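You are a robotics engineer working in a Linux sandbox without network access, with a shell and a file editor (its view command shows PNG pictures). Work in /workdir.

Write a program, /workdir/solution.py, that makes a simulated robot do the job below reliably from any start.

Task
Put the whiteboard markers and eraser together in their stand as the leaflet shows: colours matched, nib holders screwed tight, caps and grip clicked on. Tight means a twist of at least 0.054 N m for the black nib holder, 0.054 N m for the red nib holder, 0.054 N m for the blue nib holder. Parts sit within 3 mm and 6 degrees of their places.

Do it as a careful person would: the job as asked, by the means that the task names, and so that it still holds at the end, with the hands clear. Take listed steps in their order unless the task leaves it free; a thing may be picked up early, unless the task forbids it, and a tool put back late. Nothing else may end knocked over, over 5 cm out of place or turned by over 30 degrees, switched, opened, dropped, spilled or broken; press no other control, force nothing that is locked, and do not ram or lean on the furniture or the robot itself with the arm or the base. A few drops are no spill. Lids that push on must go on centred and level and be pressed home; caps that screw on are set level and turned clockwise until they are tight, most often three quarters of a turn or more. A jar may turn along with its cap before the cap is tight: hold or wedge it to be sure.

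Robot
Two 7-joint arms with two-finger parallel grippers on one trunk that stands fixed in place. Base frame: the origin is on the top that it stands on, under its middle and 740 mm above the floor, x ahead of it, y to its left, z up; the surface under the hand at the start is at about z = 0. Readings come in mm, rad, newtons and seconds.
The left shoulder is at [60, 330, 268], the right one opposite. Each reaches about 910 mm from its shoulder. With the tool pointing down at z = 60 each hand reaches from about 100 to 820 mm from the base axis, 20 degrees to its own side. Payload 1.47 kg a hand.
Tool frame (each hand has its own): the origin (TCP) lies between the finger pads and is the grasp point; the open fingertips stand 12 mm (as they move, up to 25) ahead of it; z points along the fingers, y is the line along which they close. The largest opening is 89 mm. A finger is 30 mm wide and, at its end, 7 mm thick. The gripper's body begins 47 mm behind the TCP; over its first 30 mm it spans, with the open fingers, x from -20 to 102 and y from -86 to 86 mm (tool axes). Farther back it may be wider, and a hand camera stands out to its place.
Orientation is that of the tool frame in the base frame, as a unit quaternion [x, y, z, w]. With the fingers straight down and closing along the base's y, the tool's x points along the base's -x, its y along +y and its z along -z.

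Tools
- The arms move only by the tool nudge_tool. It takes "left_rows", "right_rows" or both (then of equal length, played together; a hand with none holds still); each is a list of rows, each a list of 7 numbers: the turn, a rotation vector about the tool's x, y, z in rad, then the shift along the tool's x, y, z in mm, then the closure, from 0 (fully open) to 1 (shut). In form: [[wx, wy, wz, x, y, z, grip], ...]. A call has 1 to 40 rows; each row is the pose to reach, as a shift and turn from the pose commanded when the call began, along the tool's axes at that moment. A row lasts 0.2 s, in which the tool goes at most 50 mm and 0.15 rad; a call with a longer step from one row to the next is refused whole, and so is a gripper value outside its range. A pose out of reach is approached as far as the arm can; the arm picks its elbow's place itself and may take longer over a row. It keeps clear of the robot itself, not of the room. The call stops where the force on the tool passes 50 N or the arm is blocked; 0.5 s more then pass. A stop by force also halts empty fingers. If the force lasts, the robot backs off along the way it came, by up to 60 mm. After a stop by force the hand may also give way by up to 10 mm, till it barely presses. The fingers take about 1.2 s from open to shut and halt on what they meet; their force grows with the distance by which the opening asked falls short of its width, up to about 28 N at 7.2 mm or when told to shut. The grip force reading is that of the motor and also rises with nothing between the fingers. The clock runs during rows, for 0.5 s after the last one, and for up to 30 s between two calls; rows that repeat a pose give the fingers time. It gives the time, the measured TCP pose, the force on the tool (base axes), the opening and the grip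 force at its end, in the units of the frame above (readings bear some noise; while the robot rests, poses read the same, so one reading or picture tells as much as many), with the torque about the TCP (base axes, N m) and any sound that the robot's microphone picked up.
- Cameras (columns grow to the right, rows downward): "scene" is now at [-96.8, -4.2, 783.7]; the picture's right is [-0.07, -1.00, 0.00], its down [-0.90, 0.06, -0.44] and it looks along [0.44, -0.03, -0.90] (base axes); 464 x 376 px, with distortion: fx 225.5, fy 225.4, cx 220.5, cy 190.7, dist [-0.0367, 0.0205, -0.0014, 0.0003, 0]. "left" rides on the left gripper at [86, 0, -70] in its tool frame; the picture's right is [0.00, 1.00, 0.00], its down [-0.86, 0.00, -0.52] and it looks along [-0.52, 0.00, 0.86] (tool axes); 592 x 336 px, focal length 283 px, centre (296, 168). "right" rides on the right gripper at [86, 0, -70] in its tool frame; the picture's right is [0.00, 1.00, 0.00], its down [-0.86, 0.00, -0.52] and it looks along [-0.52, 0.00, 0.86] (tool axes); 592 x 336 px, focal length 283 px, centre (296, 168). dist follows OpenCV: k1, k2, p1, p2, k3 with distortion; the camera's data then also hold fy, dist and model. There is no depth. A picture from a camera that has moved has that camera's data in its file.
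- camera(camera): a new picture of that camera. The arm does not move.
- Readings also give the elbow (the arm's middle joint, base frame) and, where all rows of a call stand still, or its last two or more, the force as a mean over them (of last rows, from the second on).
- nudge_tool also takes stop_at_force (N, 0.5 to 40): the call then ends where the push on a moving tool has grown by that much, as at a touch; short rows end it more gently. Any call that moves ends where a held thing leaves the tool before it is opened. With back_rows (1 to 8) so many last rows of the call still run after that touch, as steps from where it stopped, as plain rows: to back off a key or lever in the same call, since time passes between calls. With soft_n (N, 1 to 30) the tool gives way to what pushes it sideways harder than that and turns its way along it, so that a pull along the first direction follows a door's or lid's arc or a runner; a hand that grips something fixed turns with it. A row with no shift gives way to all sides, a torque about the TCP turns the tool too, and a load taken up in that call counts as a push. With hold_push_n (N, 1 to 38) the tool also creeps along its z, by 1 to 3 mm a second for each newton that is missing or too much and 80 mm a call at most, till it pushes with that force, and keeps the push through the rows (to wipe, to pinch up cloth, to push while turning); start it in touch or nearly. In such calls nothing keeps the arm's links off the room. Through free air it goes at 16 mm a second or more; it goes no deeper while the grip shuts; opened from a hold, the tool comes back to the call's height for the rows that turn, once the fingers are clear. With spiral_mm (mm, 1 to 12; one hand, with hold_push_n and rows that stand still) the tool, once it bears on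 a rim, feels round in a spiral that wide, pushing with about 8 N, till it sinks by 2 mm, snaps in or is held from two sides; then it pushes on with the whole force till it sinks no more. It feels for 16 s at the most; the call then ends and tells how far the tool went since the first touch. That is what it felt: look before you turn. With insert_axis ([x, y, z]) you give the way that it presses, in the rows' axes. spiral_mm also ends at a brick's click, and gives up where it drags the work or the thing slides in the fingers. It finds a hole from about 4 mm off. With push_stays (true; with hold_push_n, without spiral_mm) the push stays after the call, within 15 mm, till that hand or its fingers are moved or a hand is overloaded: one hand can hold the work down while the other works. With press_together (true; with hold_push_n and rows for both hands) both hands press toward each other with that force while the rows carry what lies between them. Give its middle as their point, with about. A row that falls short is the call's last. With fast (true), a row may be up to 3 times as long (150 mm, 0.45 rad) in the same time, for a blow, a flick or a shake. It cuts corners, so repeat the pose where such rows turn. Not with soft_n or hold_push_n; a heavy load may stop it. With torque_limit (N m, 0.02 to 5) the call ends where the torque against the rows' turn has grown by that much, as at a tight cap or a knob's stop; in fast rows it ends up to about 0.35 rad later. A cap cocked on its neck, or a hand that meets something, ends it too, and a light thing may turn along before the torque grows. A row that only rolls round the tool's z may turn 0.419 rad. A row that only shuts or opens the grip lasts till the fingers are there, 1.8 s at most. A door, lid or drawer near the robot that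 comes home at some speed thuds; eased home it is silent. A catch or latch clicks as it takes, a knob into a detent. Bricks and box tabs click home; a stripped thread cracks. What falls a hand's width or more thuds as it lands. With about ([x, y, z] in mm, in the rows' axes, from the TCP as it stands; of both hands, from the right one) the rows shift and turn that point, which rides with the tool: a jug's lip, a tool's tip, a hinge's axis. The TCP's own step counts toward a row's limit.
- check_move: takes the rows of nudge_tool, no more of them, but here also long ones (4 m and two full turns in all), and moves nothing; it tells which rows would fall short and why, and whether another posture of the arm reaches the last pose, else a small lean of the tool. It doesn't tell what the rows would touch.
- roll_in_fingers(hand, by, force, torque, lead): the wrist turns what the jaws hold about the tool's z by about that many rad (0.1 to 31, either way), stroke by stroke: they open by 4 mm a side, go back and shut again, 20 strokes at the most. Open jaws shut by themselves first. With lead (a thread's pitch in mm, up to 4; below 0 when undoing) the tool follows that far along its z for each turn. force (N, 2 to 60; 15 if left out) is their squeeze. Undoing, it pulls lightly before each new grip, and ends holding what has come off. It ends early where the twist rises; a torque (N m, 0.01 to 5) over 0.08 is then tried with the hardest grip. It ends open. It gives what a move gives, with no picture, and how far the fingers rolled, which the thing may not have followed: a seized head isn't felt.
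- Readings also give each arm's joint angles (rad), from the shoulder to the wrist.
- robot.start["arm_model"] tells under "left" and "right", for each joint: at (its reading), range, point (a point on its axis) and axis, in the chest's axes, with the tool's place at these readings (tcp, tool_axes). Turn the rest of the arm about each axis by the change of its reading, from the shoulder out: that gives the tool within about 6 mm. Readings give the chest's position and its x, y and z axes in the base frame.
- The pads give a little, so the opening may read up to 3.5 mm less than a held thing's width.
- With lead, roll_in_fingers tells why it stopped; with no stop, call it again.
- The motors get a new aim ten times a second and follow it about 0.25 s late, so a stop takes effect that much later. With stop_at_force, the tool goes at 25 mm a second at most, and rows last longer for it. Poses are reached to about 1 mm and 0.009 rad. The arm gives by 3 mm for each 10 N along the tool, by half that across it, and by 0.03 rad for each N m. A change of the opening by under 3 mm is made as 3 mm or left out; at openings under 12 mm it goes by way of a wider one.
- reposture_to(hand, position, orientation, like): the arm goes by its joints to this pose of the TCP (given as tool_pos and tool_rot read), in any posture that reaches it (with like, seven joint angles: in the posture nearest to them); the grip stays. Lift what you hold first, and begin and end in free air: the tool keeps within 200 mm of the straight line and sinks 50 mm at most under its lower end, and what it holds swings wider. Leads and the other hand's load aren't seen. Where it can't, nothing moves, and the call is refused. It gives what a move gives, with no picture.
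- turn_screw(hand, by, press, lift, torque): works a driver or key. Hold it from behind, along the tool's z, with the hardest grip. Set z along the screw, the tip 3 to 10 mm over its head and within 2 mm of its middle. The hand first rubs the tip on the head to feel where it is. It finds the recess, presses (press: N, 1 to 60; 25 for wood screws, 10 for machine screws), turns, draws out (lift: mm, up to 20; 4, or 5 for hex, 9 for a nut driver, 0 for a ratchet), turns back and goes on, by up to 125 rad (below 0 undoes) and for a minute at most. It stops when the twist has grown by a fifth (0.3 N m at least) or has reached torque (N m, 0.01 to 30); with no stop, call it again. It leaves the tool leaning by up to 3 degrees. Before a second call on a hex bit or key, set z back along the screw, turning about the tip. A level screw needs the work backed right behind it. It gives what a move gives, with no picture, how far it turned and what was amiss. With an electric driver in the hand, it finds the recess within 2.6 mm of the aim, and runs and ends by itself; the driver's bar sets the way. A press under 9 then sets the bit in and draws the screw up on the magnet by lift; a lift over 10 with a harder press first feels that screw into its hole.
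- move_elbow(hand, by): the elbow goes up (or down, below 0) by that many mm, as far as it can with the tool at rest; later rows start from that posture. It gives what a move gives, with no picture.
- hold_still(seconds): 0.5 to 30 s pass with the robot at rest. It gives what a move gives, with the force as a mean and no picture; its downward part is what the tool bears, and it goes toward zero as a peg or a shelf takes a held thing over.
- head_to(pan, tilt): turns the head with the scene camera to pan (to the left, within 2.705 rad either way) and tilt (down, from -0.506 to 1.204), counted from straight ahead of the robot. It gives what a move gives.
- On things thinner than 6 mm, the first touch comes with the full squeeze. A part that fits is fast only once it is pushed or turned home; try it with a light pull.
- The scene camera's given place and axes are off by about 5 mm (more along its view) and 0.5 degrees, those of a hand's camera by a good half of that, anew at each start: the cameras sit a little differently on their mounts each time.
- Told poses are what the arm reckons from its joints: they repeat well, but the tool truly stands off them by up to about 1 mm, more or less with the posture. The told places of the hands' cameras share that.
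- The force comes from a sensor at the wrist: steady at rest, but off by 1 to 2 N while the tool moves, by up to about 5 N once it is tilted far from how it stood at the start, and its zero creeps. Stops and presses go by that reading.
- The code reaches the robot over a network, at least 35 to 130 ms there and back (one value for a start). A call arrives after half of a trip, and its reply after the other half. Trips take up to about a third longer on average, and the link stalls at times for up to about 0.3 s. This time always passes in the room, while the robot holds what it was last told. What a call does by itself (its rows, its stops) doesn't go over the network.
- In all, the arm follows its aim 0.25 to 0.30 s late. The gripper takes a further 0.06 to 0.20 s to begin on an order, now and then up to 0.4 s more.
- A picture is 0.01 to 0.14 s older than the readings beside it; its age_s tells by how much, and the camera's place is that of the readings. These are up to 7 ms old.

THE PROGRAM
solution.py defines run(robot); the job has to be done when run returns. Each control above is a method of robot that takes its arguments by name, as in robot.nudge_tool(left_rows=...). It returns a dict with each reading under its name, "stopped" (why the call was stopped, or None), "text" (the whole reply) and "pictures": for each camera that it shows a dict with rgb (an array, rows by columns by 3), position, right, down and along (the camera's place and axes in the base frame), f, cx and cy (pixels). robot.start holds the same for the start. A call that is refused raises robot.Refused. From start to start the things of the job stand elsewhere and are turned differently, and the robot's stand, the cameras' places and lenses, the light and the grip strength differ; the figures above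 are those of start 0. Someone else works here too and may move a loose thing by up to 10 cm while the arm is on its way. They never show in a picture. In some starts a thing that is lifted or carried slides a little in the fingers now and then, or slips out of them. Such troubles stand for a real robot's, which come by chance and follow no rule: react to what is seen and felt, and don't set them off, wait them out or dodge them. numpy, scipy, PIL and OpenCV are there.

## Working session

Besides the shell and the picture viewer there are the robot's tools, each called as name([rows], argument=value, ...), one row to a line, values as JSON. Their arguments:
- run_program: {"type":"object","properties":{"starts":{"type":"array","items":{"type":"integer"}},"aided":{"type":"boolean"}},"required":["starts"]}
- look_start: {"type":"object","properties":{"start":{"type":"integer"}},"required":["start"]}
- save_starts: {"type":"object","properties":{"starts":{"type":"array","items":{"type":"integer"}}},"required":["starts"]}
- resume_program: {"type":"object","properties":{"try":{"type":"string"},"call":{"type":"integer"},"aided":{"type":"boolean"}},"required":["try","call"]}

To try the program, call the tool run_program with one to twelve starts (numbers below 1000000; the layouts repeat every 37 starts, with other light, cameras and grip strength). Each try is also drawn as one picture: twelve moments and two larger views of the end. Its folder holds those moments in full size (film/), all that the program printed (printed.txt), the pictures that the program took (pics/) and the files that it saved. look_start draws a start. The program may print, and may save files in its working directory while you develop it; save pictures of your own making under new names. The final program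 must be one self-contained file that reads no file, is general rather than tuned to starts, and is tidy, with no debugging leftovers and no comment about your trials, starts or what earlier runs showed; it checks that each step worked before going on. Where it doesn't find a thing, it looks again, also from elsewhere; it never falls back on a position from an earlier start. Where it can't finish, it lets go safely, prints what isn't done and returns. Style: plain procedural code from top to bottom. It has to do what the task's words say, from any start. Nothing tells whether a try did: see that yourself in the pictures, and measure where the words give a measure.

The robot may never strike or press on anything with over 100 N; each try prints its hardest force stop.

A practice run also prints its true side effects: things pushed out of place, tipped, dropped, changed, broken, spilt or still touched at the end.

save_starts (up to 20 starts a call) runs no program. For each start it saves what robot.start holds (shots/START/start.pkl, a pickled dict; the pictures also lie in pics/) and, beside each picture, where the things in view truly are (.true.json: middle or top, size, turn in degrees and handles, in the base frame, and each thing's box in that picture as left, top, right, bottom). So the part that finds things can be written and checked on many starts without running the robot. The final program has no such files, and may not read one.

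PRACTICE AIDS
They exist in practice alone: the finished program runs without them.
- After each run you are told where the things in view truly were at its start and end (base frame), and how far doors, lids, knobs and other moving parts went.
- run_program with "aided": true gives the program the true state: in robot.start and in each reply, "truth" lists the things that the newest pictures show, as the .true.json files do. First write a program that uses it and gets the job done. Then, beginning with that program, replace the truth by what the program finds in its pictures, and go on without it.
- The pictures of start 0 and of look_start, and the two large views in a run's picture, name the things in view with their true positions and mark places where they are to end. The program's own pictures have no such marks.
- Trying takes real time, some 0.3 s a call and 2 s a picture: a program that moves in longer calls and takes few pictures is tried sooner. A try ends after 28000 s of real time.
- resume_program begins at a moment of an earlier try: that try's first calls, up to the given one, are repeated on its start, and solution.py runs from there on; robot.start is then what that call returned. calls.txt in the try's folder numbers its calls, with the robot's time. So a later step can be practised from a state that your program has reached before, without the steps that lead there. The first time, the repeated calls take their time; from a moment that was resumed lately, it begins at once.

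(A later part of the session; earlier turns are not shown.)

```bash
cd /workdir; ls; wc -l src/*
```

```text
dev
pics
runs
shots
solution.py
src
start0
view
    21 src/05_debug.py
   307 src/10_geometry.py
   131 src/20_clearance.py
   223 src/30_motion.py
   352 src/40_vision.py
   390 src/45_recognition.py
   211 src/50_planning.py
   437 src/60_skills.py
    91 src/70_job.py
  2163 total
```

```bash
cd /workdir; cat src/45_recognition.py
```

```text
# ------------------------------------------------------------------------------------ recognition

def lose_track(name, keep_in_rack=False):
    trust.pop(name, None)
    if name in things:
        last_seen[name] = things.pop(name)[:3, 3]
    if name in seated:
        seated.remove(name)
    if name in racked and not keep_in_rack:
        racked.remove(name)


def range_of(view, points):
    return np.linalg.norm(points - view["pose"][:3, 3], axis=-1)


def beside(view, names):
    """The pixels that show neither these things, nor the robot, nor what it holds."""
    pieces = [piece for name in names if name in things for piece in body_of(name)]
    pieces += [piece for hand, (name, grasp) in held.items() for piece in body_of(name, tool_of(hand) @ grasp)]
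    return view["seen"] * (1 - covered(view, pieces, 3))


def well_seen(view, cells):
    """Whether a small part on each of these spots of the table would have been found."""
    seen = beside(view, ["stand", "rack", "leaflet"] + seated + racked)
    around = [sample(seen, project(view, cells + offset)[None])[0] > 0.9 for offset in box((-12, 12), (-12, 12), [0])]
    return np.all(around, 0) & (range_of(view, cells) < FAR)


def is_bare(view, point):
    """Whether a picture shows nothing but wood round a spot of the table."""
    around = covered(view, [rings([(0, 55)], *point[:2])]) * beside(view, [])
    note("   bare", "%.3f" % ((around * (view["maps"]["wood"] < 0.2)).sum() / (around.sum() + 1)), around.sum())  # dbg
    return (around * (view["maps"]["wood"] < 0.2)).sum() <= 0.06 * around.sum()


def place_holder(name, pose):
    """Note where the stand or the rack is, and with it all that stands in it."""
    things[name] = pose
    for part in seated if name == "stand" else []:
        things[part] = seat_of(part) if part in done else waiting_pose_of(part)
    for part in racked if name == "rack" else []:
        things[part] = slot_of(part)


def template_of(name):
    """Points by which the stand or the rack is told from all else: colour, x, y, z, weight."""
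    top = BLOCK[name][2]
    if name == "stand":
        template = [(hue, x + dx, LABEL_ROW, top, 2) for hue, (x, _) in SOCKETS.items() for dx in (-8, 0, 8)]
        template += [("light", x, y, top, 0.7) for x in (-143, -91, -33, 25, 143) for y in (-30, 0, 30)]
        return template + [("wood", x, y, top, 0.4) for x in (-120, -40, 40, 120) for y in (-75, 75)]
    template = []
    for part, (x, y) in slots.items():
        if part not in racked:
            template += [("dark", x, y, top, 1)] + [("wood", x + dx, y, top, 0.25) for dx in (-20, 20)]
        elif kind_of(part) == "barrel":
            template += [("any", x, y, z, 0.6) for z in (55, 75, 90)] + [("wood", x + dx, y, 90, 0.5) for dx in (-26, 26)]
        else:
            template += [("light", x, y, 90, 2)] + [("wood", x + dx, y, 90, 0.5) for dx in (-20, 20)]
    return template


def match_holder(view, name, pose):
    """Fit the stand or the rack to a picture: its pose, how well its edges and its colours agree, the share in sight."""
    seen = beside(view, seated + (racked if name == "stand" else []))
    shapes = [shape_of(name)]
    if name == "stand":  # its sides may be lit as brightly as its top
        shapes.append([("plain", body_of(name, np.eye(4)))] + shapes[0][1:])
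    fits = [fit(view, shape, pose, pose, (10, 10, 0, 0, 0, 0.1), seen, (12, 8, 5, 3, 2, 2)) for shape in shapes]
    pose, support, sight = max(fits, key=lambda found: found[1])
    template = template_of(name)
    pixels = project(view, carry(pose, [point[1:4] for point in template]))[None]
    weights = sample(seen, pixels)[0] * [point[4] for point in template]
    evidence = [sample(view["maps"][point[0]], pixels)[0, i] for i, point in enumerate(template)]
    return pose, support, (weights @ evidence + 1) / (weights.sum() + 1), sight


def steepness(view, point):
    return (view["pose"][2, 3] - point[2]) / range_of(view, point)


def follow_holder(view, name):
    """Bring the place of the stand or the rack up to date, or give it up where the picture tells against it."""
    believed, top = things[name], carry(things[name], (0, 0, BLOCK[name][2]))
    pose, support, agreement, sight = match_holder(view, name, believed)
    change = (inverse(believed) @ pose)[:2, 3]  # dbg
    if sight > 0.05: note("   follow", name, change, "%.1f" % np.degrees(turn_between(believed, pose)[2]), "sup %.2f agr %.2f sight %.2f r %.0f steep %.2f" % (support, agreement, sight, range_of(view, top), steepness(view, top)))  # dbg
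    if sight < 0.2 or range_of(view, top) > FAR or steepness(view, top) < 0.3:
        return
    if support > 0.55 and agreement > 0.7:
        if range_of(view, top) < NEAR or distance(pose, believed) > 8:
            place_holder(name, pose)
    elif sight > 0.3 and (support < 0.3 or agreement < 0.6):
        note("lost", name)  # dbg
        for part in [name] + (racked if name == "rack" else []):
            lose_track(part, keep_in_rack=True)


def leaflet_foot():
    return carry(things["leaflet"], box([0], np.linspace(-1, 1, 5) * LEAFLET_WIDTH / 2, [0]))


def follow_leaflet(view):
    """Bring the leaflet's place up to date where a picture shows a good part of its edge from near by."""
    believed = things["leaflet"]
    if range_of(view, leaflet_foot()).min() < NEAR:
        seen = beside(view, [name for name in things if name != "leaflet"])
        pose, support, sight = fit(view, shape_of("leaflet"), believed, believed, (6, 6, 0, 0, 0, 0.02), seen, (12, 8, 5, 3, 2))
        if support > 0.6 and sight > 0.08:
            things["leaflet"] = pose


def find_holders(views):
    """Search the pictures for the stand and the rack, as far as they are missing."""
    for name in missing_holders():
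        masked = [dict(view, seen=beside(view, ["leaflet", "stand"])) for view in views]
        score, rough = search(masked, template_of(name), 4, np.radians(np.arange(0, 360, 3)))
        matches = [match_holder(view, name, rough) for view in masked if score > 0.35]
        matches = [match for match in matches if match[1] > 0.55 and match[2] > 0.75 and match[3] > 0.45]
        note("search", name, "%.2f" % score, rough[:2, 3], [np.round(match[1:], 2) for match in matches])  # dbg
        if matches:
            place_holder(name, max(matches, key=lambda match: match[1] * match[3])[0])


def missing_holders():
    return [name for name in ("stand", "rack") if name not in things and (name == "stand" or racked)]


def sort_rack(view):
    """Tell which part stands in which slot: of a row, the red one looks reddest and the blue one bluest."""
    for part in racked:
        shaft = rings([(z, thickness_of(part) / 2 - 1) for z in ((68, 84) if kind_of(part) == "barrel" else (45, 80))])
        top = [carry(things[part], rings(WHITE_END))] if kind_of(part) == "cartridge" else []
        mine = covered(view, [carry(things[part], shaft)]) * (1 - covered(view, top, 2))
        mine *= beside(view, [other for other in racked if other != part])
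        tints[slots[part]] = tints.get(slots[part], 1.0) + (view["rgb"] * mine[..., None]).sum((0, 1))
    for kind in RACK_ROWS:
        parts = [part for part in racked if kind_of(part) == kind]
        places = [slots[part] for part in parts]
        likeness = [[np.log(tints[place]) @ TINT[colour_of(part)] for place in places] for part in parts]
        if parts:
            slots.update((parts[i], places[j]) for i, j in zip(*linear_sum_assignment(likeness, maximize=True)))
    place_holder("rack", things["rack"])


def top_of(name):
    return body_of(name)[0][1::2]


def table_sight(view):
    """The pixels that show the table; near its edge, the wood tells just how far it goes."""
    pixels = np.stack(np.meshgrid(*map(np.arange, view["seen"].shape[::-1])), -1)
    spots, spanned = on_level(view, pixels, 10), np.zeros(view["seen"].shape, np.uint8)
    wood = pixels[(view["maps"]["wood"] > 0.7) & over_table(spots, -10)]
    if len(wood):
        cv2.fillConvexPoly(spanned, cv2.convexHull(wood.astype(np.int32)), 1)
    return spanned | over_table(spots, 25)


def free_sight(view):
    """The pixels in which a loose part may show: the table, the stand's and the rack's bare tops, colour on their sides."""
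    seen = beside(view, ["stand", "rack"]) * table_sight(view)
    for name in ("stand", "rack"):
        if name in things:
            marks = [carry(things[name], piece) for _, pieces in shape_of(name)[name == "stand":] for piece in pieces]
            marks += [carry(things[name], rings([(BLOCK[name][2], SOCKET_RADIUS)], *spot)) for spot in SOCKETS.values() if name == "stand"]
            faces = np.maximum(covered(view, [top_of(name)]), covered(view, body_of(name), 3) * view["vivid"])
            seen = np.maximum(seen, faces * (1 - covered(view, marks, 3)))
    if "leaflet" in things:
        margin = LEAFLET_MARGIN * (range_of(view, leaflet_foot()).min() < NEAR)
        printed = np.maximum(body_of("leaflet", np.eye(4))[0], (margin, -np.inf, 0))
        seen *= 1 - covered(view, [carry(things["leaflet"], printed)], 3)
    return seen * beside(view, seated + racked)


def patch_of(view, name, pose):
    return covered(view, [carry(pose, piece) for piece in shape_of(name)[0][1]])


def overlap(patch, blob, seen):
    """How well a patch and a blob agree; the blob's half-sure pixels may lie inside the patch or outside."""
    return (patch * np.minimum(2 * blob, 1)).sum() / ((patch * seen).sum() + ((1 - patch) * ramp(blob, 0.5, 1)).sum() + 1)


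def level_at(point):
    """The height of what a loose part would rest on at a spot."""
    for name in ("stand", "rack"):
        if name in things and (abs(carry(inverse(things[name]), point)[:2]) < np.array(BLOCK[name][:2]) / 2 - 2).all():
            return BLOCK[name][2]
    return 0.0


def centre_of(mask):
    moments = cv2.moments(mask)
    return np.array([moments["m10"], moments["m01"]]) / max(moments["m00"], 1e-6)


def paleness(view, patch):
    return (patch * view["maps"]["plain"] * (1 - view["maps"]["dark"])).sum() / (patch.sum() + 1)


def has_band(view, pose):
    """Whether a picture shows the white label of a barrel at the pose."""
    return paleness(view, covered(view, [carry(pose, rings([(z, 8) for z in BAND]))])) > 0.35


def explain(view, seen, blob, name):
    """The resting pose in which a part looks most like a blob, and how like: (score, pose)."""
    pixel = centre_of(blob)
    level = level_at(on_level(view, pixel, BLOCK["stand"][2] + 6))
    height = level + thickness_of(name) / (2 if kind_of(name) in PROFILE else 5)
    point = on_level(view, pixel, height)
    if not 0.3 < blob.sum() / (patch_of(view, name, shift(z=level) @ lying(name, point, 0)).sum() + 1) < 3:
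        return 0, None
    guesses = []
    headings = ALL_ROUND[:12] if kind_of(name) in ("cap", "pad", "grip") else ALL_ROUND
    for pose in [lying(name, point, heading) for heading in headings] + [standing(point)]:
        pose = shift(z=level) @ pose
        for _ in range(2):
            pose = shift(*(point - on_level(view, centre_of(patch_of(view, name, pose) * seen), height))) @ pose
        guesses.append((overlap(patch_of(view, name, pose), blob, seen), pose))
    found = [(0, None)]
    guesses = [guess for guess in guesses if guess[0] > 0.5 and (kind_of(name) != "barrel" or has_band(view, guess[1]))]
    for _, pose in sorted(guesses, key=lambda guess: -guess[0])[:4]:
        pose, support, sight = fit_on_table(view, shape_of(name), pose, middle_of(name, pose), seen, (4, 3, 2, 2))
        found.append((overlap(patch_of(view, name, pose), blob, seen) * (0.5 + 0.5 * support) * (sight > 0.7), pose))
    return max(found, key=lambda guess: guess[0])


def sightings(view, seen, names):
    """Those loose parts, all of one colour, that a picture shows: name -> (pose, how well it is seen)."""
    if not names:
        return {}
    kernel, colour = np.ones((3, 3), np.uint8), view["maps"][colour_of(names[0])] * seen
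    colour = cv2.morphologyEx(cv2.morphologyEx(colour, cv2.MORPH_OPEN, kernel), cv2.MORPH_CLOSE, kernel) * seen
    count, labels, boxes, centres = cv2.connectedComponentsWithStats((colour > 0.35).astype(np.uint8))
    blobs = []
    for label in np.flatnonzero(boxes[1:, 4] > 40) + 1:
        point, blob = on_level(view, centres[label], 10), np.pad(labels == label, 3).astype(np.uint8)
        rim = cv2.dilate(blob, kernel, iterations=2) - blob
        whole = np.pad(seen, 3)[rim > 0].mean()
        worth = ramp(whole, 0.5, 0.9) * min(NEAR / range_of(view, point), 1) * ramp(steepness(view, point), 0.1, 0.45)
        better_known = any(np.linalg.norm(middle_of(name) - point) < 30 and trust.get(name, 0) > worth
                           for name in names if name in things)
        if whole > 0.55 and range_of(view, point) < FAR + 40 and not better_known:
            blobs.append((colour * cv2.dilate(blob, kernel)[3:-3, 3:-3], worth))
    if not blobs:
        return {}
    options = [[explain(view, seen, blob, name) for blob, _ in blobs] for name in names]
    least = 0.7 if kind_of(names[0]) in BLOCK else 0.58
    merits = np.array([[max(score - least, 0) for score, _ in row] for row in options])
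    SCORES[0] = {names[i]: (merits[i, j] + least, merits[:, j] + least, blobs[j][1]) for i, j in zip(*linear_sum_assignment(merits, maximize=True))}  # dbg
    pairs = zip(*linear_sum_assignment(merits, maximize=True))
    return {names[i]: (options[i][j][1], blobs[j][1] * ramp(options[i][j][0], 0.45, 0.82)) for i, j in pairs if merits[i, j] > 0}


def end_for_end(name, pose):
    """The pose of a cap or a block that is turned round on its place."""
    return pose @ (spin(np.pi) if kind_of(name) in BLOCK else shift(z=length_of(name)) @ tip_over(np.pi) @ spin(np.pi))


def is_gone(view, seen, name, found):
    """Whether a picture shows the place of a loose part bare, or another part there."""
    patch, middle = patch_of(view, name, things[name]), middle_of(name)
    for other, (pose, worth) in found.items():
        clash = 35 if kind_of(other) == "barrel" else 14 * (worth >= trust.get(name, 0))
        if other != name and np.linalg.norm(middle_of(other, pose) - middle) < clash:
            return True
    around = covered(view, body_of(name), 6)
    in_sight = (around * seen).sum() > 0.92 * around.sum() and around[1:-1, 1:-1].sum() == around.sum() > 100
    return in_sight and range_of(view, middle) < FAR and (view["maps"][colour_of(name)] * around).sum() < 0.25 * patch.sum()


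def taken_by(view, found):
    return covered(view, [piece for name, (pose, _) in found.items() for piece in body_of(name, pose)], 2)


def note_on_end(view, name):
    """A long part may stand on end right below where it left the fingers; tells whether a picture shows it there."""
    pose = shift(z=level_at(let_go_at[name])) @ standing(let_go_at[name])
    seen = beside(view, in_front_of(view, middle_of(name, pose)))
    pose, support, sight = fit_on_table(view, shape_of(name), pose, middle_of(name, pose), seen, (12, 8, 5, 3, 2, 2))
    ON_END[0] = support, sight, 0, is_shown(view, name, pose), pose  # dbg
    if support < 0.24 or sight < 0.6 or not is_shown(view, name, pose):
        return False
    things[name], trust[name], let_go_at[name] = pose, 1, middle_of(name, pose)
    note("   on end", name, OFF(name))  # dbg
    return True


def note_parts(view, focus):
    """Bring the places of the loose parts up to date."""
    free, busy = free_sight(view), seated + racked + in_hands()
    on_end = [name for name in slots if name in let_go_at and name not in busy and note_on_end(view, name)]
    free, busy = free * beside(view, on_end), busy + on_end
    tops = covered(view, [top_of(name) for name in ("stand", "rack") if name in things])
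    for colour in ("plain", "green") + COLOURS[::-1]:
        names = [name for name in PARTS if colour_of(name) == colour and name not in busy]
        seen = free * beside(view, ["stand", "leaflet"]) if colour == "plain" else free
        barrel = [name for name in names if kind_of(name) == "barrel"]
        found = sightings(view, seen, barrel)
        found.update(sightings(view, seen * (1 - taken_by(view, found)), [name for name in names if name not in barrel]))
        for name in names:
            open_to = seen * (1 - tops) if name in things and middle_of(name)[2] < 30 else seen
            if name in things and is_gone(view, open_to, name, found):
                note("gone", name, things[name][:3, 3])  # dbg
                lose_track(name)
            if name in found and found[name][1] >= trust.get(name, 0):
                pose, trust[name] = found[name]
                note_part(view, name, pose)
            elif name == focus and name in things:
                pose, support, sight = fit_on_table(view, shape_of(name), things[name], middle_of(name), open_to)
                note("   tracked", name, support, sight)  # dbg
                if support > (0.38 if name in slots else 0.55) and sight > 0.4:
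                    note_part(view, name, pose)
                elif sight > 0.6:
                    lose_track(name)
        free = free * (1 - taken_by(view, found))


def note_part(view, name, pose):
    """Take a sighting for true; a cap's open end is the one that looks dark within."""
    axis = 0 if kind_of(name) in BLOCK else 2
    if name not in things or np.linalg.norm(middle_of(name, pose) - middle_of(name)) > 20:
        oriented.discard(name)
    elif kind_of(name) in ("cap", "pad", "grip") and pose[:3, axis] @ things[name][:3, axis] < 0:
        pose = end_for_end(name, pose)
    things[name] = pose
    away = range_of(view, middle_of(name))
    end_on = (middle_of(name) - view["pose"][:3, 3]) @ pose[:3, 2] / away
    if kind_of(name) == "cap" and abs(end_on) > 0.5 and away < NEAR and not is_upright(pose):
        facing, brightness = pose if end_on > 0 else end_for_end(name, pose), view["rgb"].sum(2)
        bore, inner, outer = (covered(view, [carry(facing, rings([(0, radius)]))]) > 0 for radius in (5, 7.5, 9.5))
        if (outer > inner).sum() > 20 and bore.any() and view["seen"][outer].mean() > 0.9:
            shade = np.median(brightness[bore]) / np.median(brightness[outer > inner])
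            SHADE[0] = shade, abs(end_on), facing; note("   shade", name, "%.2f %.2f" % (shade, end_on))  # dbg
            if not 0.5 < shade < 0.62:
                things[name] = facing if shade < 0.56 else end_for_end(name, facing)
                oriented.add(name)
    note("   noted", name, OFF(name), "r %.0f" % away, "oriented" * (name in oriented))  # dbg


def in_front_of(view, point):
    """The parts in the stand and in the rack that may hide what stands at a point."""
    return [name for name in seated + racked if name in things and range_of(view, middle_of(name)) < range_of(view, point)
            and np.linalg.norm((middle_of(name) - point)[:2]) > 12]


def is_shown(view, name, pose):
    """Whether a picture shows the upper end of a part that stands at the pose; None if it can't tell."""
    kind, middle = kind_of(name), middle_of(name, pose)
    low = length_of(name) - 18
    ends = [np.maximum(piece, (-99, -99, low)) * (0.8, 0.8, 1) for piece in body_of(name, np.eye(4)) if piece[:, 2].max() > low]
    patch = covered(view, [carry(pose, piece) for piece in ([rings(IN_MOUTH)] if kind == "cartridge" else ends)])
    alike = [other for other in seated + racked if other != name and colour_of(other) == colour_of(name)]
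    seen = patch * beside(view, in_front_of(view, middle) + ([] if kind == "cartridge" else alike))
    if seen.sum() < max(0.4 * patch.sum(), 25) or range_of(view, middle) > NEAR or patch[1:-1, 1:-1].sum() < patch.sum():
        return None
    share = paleness(view, seen) if kind == "cartridge" else (seen * view["maps"][colour_of(name)]).sum() / seen.sum()
    note("   shown", name, "%.2f" % share)  # dbg
    return None if 0.35 < share < 0.65 else bool(share > 0.5)


def note_returns(view):
    """A part that went missing over its slot or its seat may have dropped in there."""
    for name in [name for name in PARTS if name in last_seen and name not in [*things, *racked, *in_hands()]]:
        homes = [(racked, slot_of(name))] if name in slots and "rack" in things else []
        if RESTS_ON[name] in done + ["stand"] and name != "pad":
            homes.append((seated, waiting_pose_of(name)))
        for company, pose in homes:
            if np.linalg.norm((last_seen[name] - pose[:3, 3])[:2]) < 40 and name not in things and is_shown(view, name, pose):
                note("returned", name, pose[:3, 3])  # dbg
                company.append(name)
                things[name] = pose


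def take_stock(views, focus=None):
    """Bring what is known of the things up to date with the last of these pictures."""
    for name in [name for name in ("stand", "rack") if name in things and (name == "stand" or racked)]:
        follow_holder(views[-1], name)
    find_holders(views)
    if "leaflet" in things:
        follow_leaflet(views[-1])
    if racked and "rack" in things:
        sort_rack(views[-1])
    if not missing_holders():
        note_returns(views[-1])
        note_parts(views[-1], focus)
```

```bash
cd /workdir; cat src/10_geometry.py
```

```text
"""Puts the whiteboard markers and the eraser together in their stand.

Lengths are in mm, angles in rad, forces in N. A pose is a 4 x 4 matrix in the base frame. The pose
of a part has its origin in the middle of the end that goes down, and its z toward the other end.
"""
import itertools
import re

import cv2
import numpy as np
from scipy.optimize import linear_sum_assignment
from scipy.spatial.transform import Rotation

# ---------------------------------------------------------------------------------------- the set

COLOURS = ("black", "red", "blue")
PARTS = [colour + " " + kind for kind in ("barrel", "cartridge", "nib holder", "cap") for colour in COLOURS] + ["pad", "grip"]
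RESTS_ON = dict(zip(PARTS, ["stand"] * 3 + PARTS[:9] + ["stand", "pad"]))
# Round parts, as stacked pieces of (height, radius) rings.
PROFILE = {
    "barrel": [[(0, 10.5), (79, 10.5)], [(79, 8.5), (86, 8.5)]],
    "cartridge": [[(0, 6.0), (88, 6.0)]],
    "nib holder": [[(0, 10.5), (18, 10.5)], [(18, 7.0), (29, 7.0), (37, 3.0)], [(37, 2.6), (44, 1.2)]],
    "cap": [[(0, 10.5), (34.5, 10.5), (36, 9.0)]],
}
BAND, WHITE_END = (43, 66), [(83, 6), (86, 6), (88, 4.5)]  # a barrel's label, a cartridge's upper end
IN_MOUTH = [(83, 4), (84, 4)]  # that part of a cartridge which hides its barrel's bore
BLOCK = {"stand": (300, 76, 36), "rack": (160, 96, 30), "pad": (100, 44, 14), "grip": (100, 44, 20)}
SOCKETS = {"black": (-120, 8), "red": (-62, 8), "blue": (-4, 8)}
LABEL_ROW, LABEL_SIZE, SOCKET_RADIUS = -24, (30, 14), 11.1
TRAY, TRAY_SIZE = (88, 0), (102, 46)
SEAT = {"barrel": 8, "cartridge": 12, "nib holder": 88, "cap": 105, "pad": 31, "grip": 45}
ENTRANCE = {"barrel": 36, "cartridge": 94, "nib holder": 100, "cap": 132, "pad": 36, "grip": 49}
RESTS_HIGH = {"nib holder": 5, "cap": 1.4, "grip": 1.5}  # above its seat, till it is screwed or pressed
SEATED_WITHIN = {"barrel": 14, "cartridge": 30, "nib holder": 4, "cap": 8, "pad": 2.6, "grip": 1.4}
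PITCH, RUN_DOWN, TIGHT = 1.6, 20, 0.054  # a nib holder's thread, the turn that runs it down, the twist in N m
COLLAR, STEM = 18, 14  # of a nib holder: the collar's height, the stem's thickness
RACK_ROWS = {"barrel": -28, "cartridge": 28}
RACK_COLUMNS, RACK_FLOOR = (-55, 0, 55), 5
NIB_DROOP = np.radians(15)
LEAFLET_WIDTH, LEAFLET_FOOT, LEAFLET_TOP = 420, 193, (153, 265)
LEAFLET_MARGIN = 16  # blank along its lower edge
TINT = {"black": (0, 0, 0), "red": (1, -1, 0), "blue": (-1, 0, 1)}
WOOD = np.array([1.30, 1.0, 0.64])

# -------------------------------------------------------------------------------------- the robot

HANDS = ("left", "right")
OTHER = {"left": "right", "right": "left"}
SIDE = {"left": 1, "right": -1}
SHOULDER = {"left": np.array([60.0, 330, 268]), "right": np.array([60.0, -330, 268])}
JOINT_SIGNS = {"left": np.array([-1.0, 1, -1, 1, -1, 1, -1]), "right": np.ones(7)}
LOWEST = np.array([-3.054, -2.024, -3.054, -0.052, -3.054, -1.658, -3.054])
HIGHEST = np.array([3.054, 2.059, 3.054, 3.159, 3.054, 3.106, 3.054])
OFFSETS = np.array([[0, 0, 0], [0, 0, 0], [0, 0, 293], [52.5, 0, 0], [-77.5, 0, 342.5], [0, 0, 0],
                    [-76, 0, 97], [0, 0, 149.8]])
FLANGE = np.diag([-1.0, -1, 1])
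# Balls that cover the right arm: link, x, y, z, radius. The left arm is its mirror image.
ARM_BALLS = np.array([
    [0, 0, 0, -225, 52], [0, 0, 0, -180, 49], [0, 0, 0, -135, 49], [0, 0, -8, -90, 48],
    [0, 0, -18, -45, 45], [0, 0, -10, 0, 48], [1, 0, 70, 0, 50], [1, 0, 80, 60, 42],
    [1, 0, 70, 125, 50], [1, 0, 10, 130, 50], [1, 0, 0, 180, 46], [2, 0, 0, -70, 46],
    [2, 22, 14, -38, 45], [2, 52, 20, 0, 47], [3, 0, -60, 0, 48], [3, -38, -72, 36, 42],
    [3, -77, -66, 76, 46], [3, -77, -5, 85, 47], [3, -77, 0, 150, 43], [4, 0, 0, -150, 42],
    [4, 0, -22, -110, 40], [4, 0, -50, -72, 32], [4, 0, -58, -36, 32], [4, 0, -48, 0, 40],
    [5, 0, 0, 0, 41], [5, -40, 0, 0, 41], [5, -76, 0, 0, 44], [5, -76, 0, 45, 44],
    [5, -76, 0, 82, 46]], float)
# Balls that cover the gripper's body and camera, in the tool frame: x, y, z, radius.
PALM_BALLS = np.array([[0, -22, -72, 31], [0, 22, -72, 31], [0, -15, -112, 38], [0, 15, -112, 38],
                       [-38, 0, -92, 23], [-38, 0, -110, 23], [58, 0, -98, 14], [93, 0, -82, 20]], float)
FULLY_OPEN = 88.7
LINK_MARGIN, MAST_MARGIN, BODY_MARGIN = 15, 12, 26  # kept to the things, to the mast and to the arms
CAUTIONS = (1.0, 0.73, 0.45)  # the shares of these margins that are tried in turn where room is short
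UP = np.array([0.0, 0, 1])
CAMERA, CAMERA_TILT = (86, 0, -70), 0.66  # a hand camera's place, and its best line of sight from the tool's z
NEAR, FAR = 330, 540  # how far off a camera places a part well, and how far off it still finds it
WELL_CALIBRATED = 0.8
MIDDLE = np.array([330.0, 0, 0])  # of the space in which both arms work

# ------------------------------------------------------------------------------ how things are held

ALL_ROUND = np.arange(24) * np.pi / 12
# Spots at which a part is tried on a rim, from the middle outward, and at which a thread is made to catch.
RIM_TAPS = np.array([(0.72 * k ** 0.5 * np.cos(2.4 * k), 0.72 * k ** 0.5 * np.sin(2.4 * k)) for k in range(24)])
THREAD_TAPS = np.array([(0, 0)] + [(1.7 * np.cos(angle), 1.7 * np.sin(angle)) for angle in ALL_ROUND[::5]] + [(0, 0)])
TAP_SPREAD = {"cartridge": 1.25, "nib holder": 2.4, "cap": 2.4, "pad": 1, "grip": 1}
# So far off its seat, across and along the line of the fingers, a part surely lands on the rim.
ON_RIM = {"nib holder": (10, 0), "pad": (0, 5), "grip": (0, 5)}
HOVER, WAITS_ABOVE, FINGER_GAP, TABLE_GAP = 70, 18, 14, 1.8
# How far from a part's lower end the fingers begin, if it is taken lying.
FINGER_FOOT = {"barrel": 48, "cartridge": 60, "nib holder": -2, "cap": 2.5, "pad": 6.5, "grip": 5}
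# For a part that is taken standing: the height of the grasp on it, and its depth in the fingers.
UPRIGHT_GRASP = {"barrel": (62, 24), "cartridge": (81, 8), "nib holder": (9, 7), "cap": (26, 10)}
# For a round part that lies: penalty, the camera's heading from the part's upper end, lean. The
# fingers lean toward the lower end, so that they still point down when the part has been stood up.
LYING_GRASPS = ((0.0, np.pi, 0.62), (0.2, np.pi, 0.45), (0.6, np.pi, 0.25), (0.8, 0, -0.9), (1.0, np.pi, 0),
                (1.2, 0, -0.65), (2.0, 0, -0.35))

# ------------------------------------------------------------------------- what the program knows

now = {}      # the latest readings
opening = {}  # hand -> the opening that was last asked of it
held = {}     # hand -> (name of the part, its pose in the tool frame)
girth = {}    # hand -> the opening at which it gripped that part
things = {}   # name -> pose
room = {}     # table (outline) and wall (solid)
trust = {}    # name -> how good the sighting of a loose part was, from 0 to 1
last_seen = {}  # name -> where a thing that is missing was last
let_go_at = {}  # part -> where its middle was when it last left the fingers
seated = []   # the parts that have been put in their seats
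done = []     # the parts that are fast in their seats
oriented = set()  # the caps whose open end is known
sounds = []   # what was heard since the last part was taken
shunned = []  # the plans that the arms could not carry out
slots = {}    # part -> its place in the rack
racked = []   # the parts that still stand in the rack
tints = {}    # slot of the rack -> the sum of the colours that were seen in it
taken_upright = set()  # the parts that stood on end when they were last taken
mounting = {}  # camera -> correction of its told pose
calibration = dict.fromkeys(HANDS, 0.5)  # hand -> the share of the fingers' outline that bore this correction out
balance = {}  # camera -> colour gains
chance = np.random.default_rng(0)


def kind_of(name):
    return name.split(" ", 1)[1] if name.startswith(COLOURS) else name


def colour_of(name):
    return {"pad": "plain", "grip": "green"}.get(name, name.split(" ")[0])


def length_of(name):
    kind = kind_of(name)
    return PROFILE[kind][-1][-1][0] if kind in PROFILE else BLOCK[kind][2]


def thickness_of(name):
    kind = kind_of(name)
    return 2 * PROFILE[kind][0][0][1] if kind in PROFILE else BLOCK[kind][1]


# --------------------------------------------------------------------------------------- geometry

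def rotation_z(angle):
    c, s, o = np.cos(angle), np.sin(angle), np.zeros(np.shape(angle))
    return np.stack([c, -s, o, s, c, o, o, o, o + 1], -1).reshape(np.shape(angle) + (3, 3))


def rotation_y(angle):
    c, s, o = np.cos(angle), np.sin(angle), np.zeros(np.shape(angle))
    return np.stack([c, o, s, o, o + 1, o, -s, o, c], -1).reshape(np.shape(angle) + (3, 3))


def frame(position=(0, 0, 0), rotation=np.eye(3)):
    pose = np.eye(4)
    pose[:3, :3], pose[:3, 3] = rotation, position
    return pose


def shift(x=0.0, y=0.0, z=0.0):
    return frame((x, y, z))


def spin(angle):
    return frame(rotation=rotation_z(angle))


def tip_over(angle):
    return frame(rotation=rotation_y(angle))


def inverse(pose):
    return np.linalg.inv(pose)


def carry(pose, points):
    return np.asarray(points, float) @ pose[:3, :3].T + pose[:3, 3]


def turn_between(a, b):
    """The rotation vector from pose a to pose b, in a's axes."""
    return Rotation.from_matrix(a[:3, :3].T @ b[:3, :3]).as_rotvec()


def distance(a, b):
    return np.linalg.norm(a[:3, 3] - b[:3, 3])


def heading_of(vector):
    return np.arctan2(vector[1], vector[0])


def pointing_down(point, heading, lean=0.0):
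    """A tool pose whose camera faces the heading; the fingers lean that way by lean."""
    return frame(point, rotation_z(heading) @ rotation_y(-lean) @ np.diag([-1.0, 1, -1]))


def is_upright(pose):
    return pose[2, 2] > 0.9


def middle_of(name, pose=None):
    return carry(things[name] if pose is None else pose, (0, 0, length_of(name) / 2))


def lying(name, point, heading):
    """The pose of a part at rest on the table, its middle over the point."""
    kind = kind_of(name)
    if kind in BLOCK:
        return standing(point, heading)
    droop, height = (NIB_DROOP, 9.1) if kind == "nib holder" else (0.0, thickness_of(name) / 2)
    return (shift(point[0], point[1], height) @ spin(heading) @ tip_over(np.pi / 2 + droop)
            @ shift(z=-length_of(name) / 2))


def standing(point, heading=0.0):
    return shift(point[0], point[1]) @ spin(heading)


def level_of(name):
    """The height of what a round part lies on."""
    return middle_of(name)[2] - middle_of(name, lying(name, (0, 0), 0))[2]


def seat_of(name):
    """The pose in which a part has to end."""
    kind = kind_of(name)
    return things["stand"] @ shift(*(SOCKETS[colour_of(name)] if kind in PROFILE else TRAY), SEAT[kind])


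def waiting_pose_of(name):
    """The pose of a part that is seated, but not yet screwed or pressed."""
    return shift(z=RESTS_HIGH.get(kind_of(name), 0)) @ seat_of(name)


def slot_of(name):
    return things["rack"] @ shift(*slots[name], RACK_FLOOR)


def in_hands():
    return [name for name, _ in held.values()]


# ------------------------------------------------------------------------------------- kinematics

def forward(hand, joints):
    """Origins and axes of the seven links and the tool, for one posture or many."""
    q = np.asarray(joints, float) * JOINT_SIGNS[hand]
    axes = np.broadcast_to(np.eye(3), q.shape[:-1] + (3, 3))
    origin, origins, frames = SHOULDER[hand], [], []
    for i in range(7):
        origin = origin + axes @ OFFSETS[i]
        axes = axes @ (rotation_y if i % 2 else rotation_z)(q[..., i])
        origins.append(origin)
        frames.append(axes)
    origins.append(origin + axes @ OFFSETS[7])
    frames.append(axes @ FLANGE)
    return np.stack(origins, -2), np.stack(frames, -3)


def tool_at(hand, joints):
    origins, frames = forward(hand, joints)
    return frame(origins[7], frames[7])


def wrap(angle, lowest=-np.pi):
    return (angle - lowest) % (2 * np.pi) + lowest


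def postures(hand, pose, reserve=0.12):
    """The postures that reach a pose, in closed form for each angle of the last joint."""
    q7 = np.radians(np.arange(-174, 175, 2.0))
    wrist_axes = pose[:3, :3] @ FLANGE @ rotation_z(-q7)
    wrist = carry(pose, -OFFSETS[7]) - wrist_axes @ OFFSETS[6] - SHOULDER[hand]
    upper_arm, forearm = OFFSETS[2] + OFFSETS[3], OFFSETS[4]
    a, b = np.linalg.norm(upper_arm), np.linalg.norm(forearm)
    bend = ((wrist ** 2).sum(1) - a * a - b * b) / (2 * a * b)
    q4 = np.arccos(np.clip(bend, -1, 1)) + np.arcsin(upper_arm[0] / a) - np.arcsin(forearm[0] / b)
    from_elbow = rotation_y(-q4) @ upper_arm + forearm
    from_wrist = np.einsum("nji,nj->ni", wrist_axes, wrist)
    swing = from_elbow[:, 2] / np.hypot(from_wrist[:, 0], from_wrist[:, 2])
    possible = (bend > -1) & (bend < 0.96) & (abs(swing) < 1)
    found = []
    for wrist_flip in (1, -1):
        q6 = np.arctan2(-from_wrist[:, 0], from_wrist[:, 2]) + wrist_flip * np.arccos(np.clip(swing, -1, 1))
        q6 = wrap(q6, -2.4)
        rolled = np.einsum("nij,nj->ni", rotation_y(q6), from_wrist)
        q5 = wrap(heading_of(from_elbow.T) - heading_of(rolled.T))
        axes = wrist_axes @ rotation_y(-q6) @ rotation_z(-q5) @ rotation_y(-q4)
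        for flip in (1, -1):
            q1 = np.arctan2(flip * axes[:, 1, 2], flip * axes[:, 0, 2])
            q2 = flip * np.arccos(np.clip(axes[:, 2, 2], -1, 1))
            q3 = np.arctan2(flip * axes[:, 2, 1], -flip * axes[:, 2, 0])
            found.append(np.stack([q1, q2, q3, q4, q5, q6, q7], -1)[possible])
    found = np.vstack(found) * JOINT_SIGNS[hand]
    return found[((found > LOWEST + reserve) & (found < HIGHEST - reserve)).all(1)]


def strain(hand, many):
    """How awkward postures are: near the joints' ends, twisted, stretched, or with a low elbow."""
    used = (2 * many - LOWEST - HIGHEST) / (HIGHEST - LOWEST)
    elbow_height = forward(hand, many)[0][:, 3, 2]
    return ((used ** 6).sum(1) + 0.15 * (used[:, [0, 2, 4]] ** 2).sum(1) + ((565 - elbow_height) / 220) ** 2
            + np.clip(0.5 - many[:, 5], 0, 1) + 2 * np.clip(1.15 - many[:, 3], 0, 1))
```

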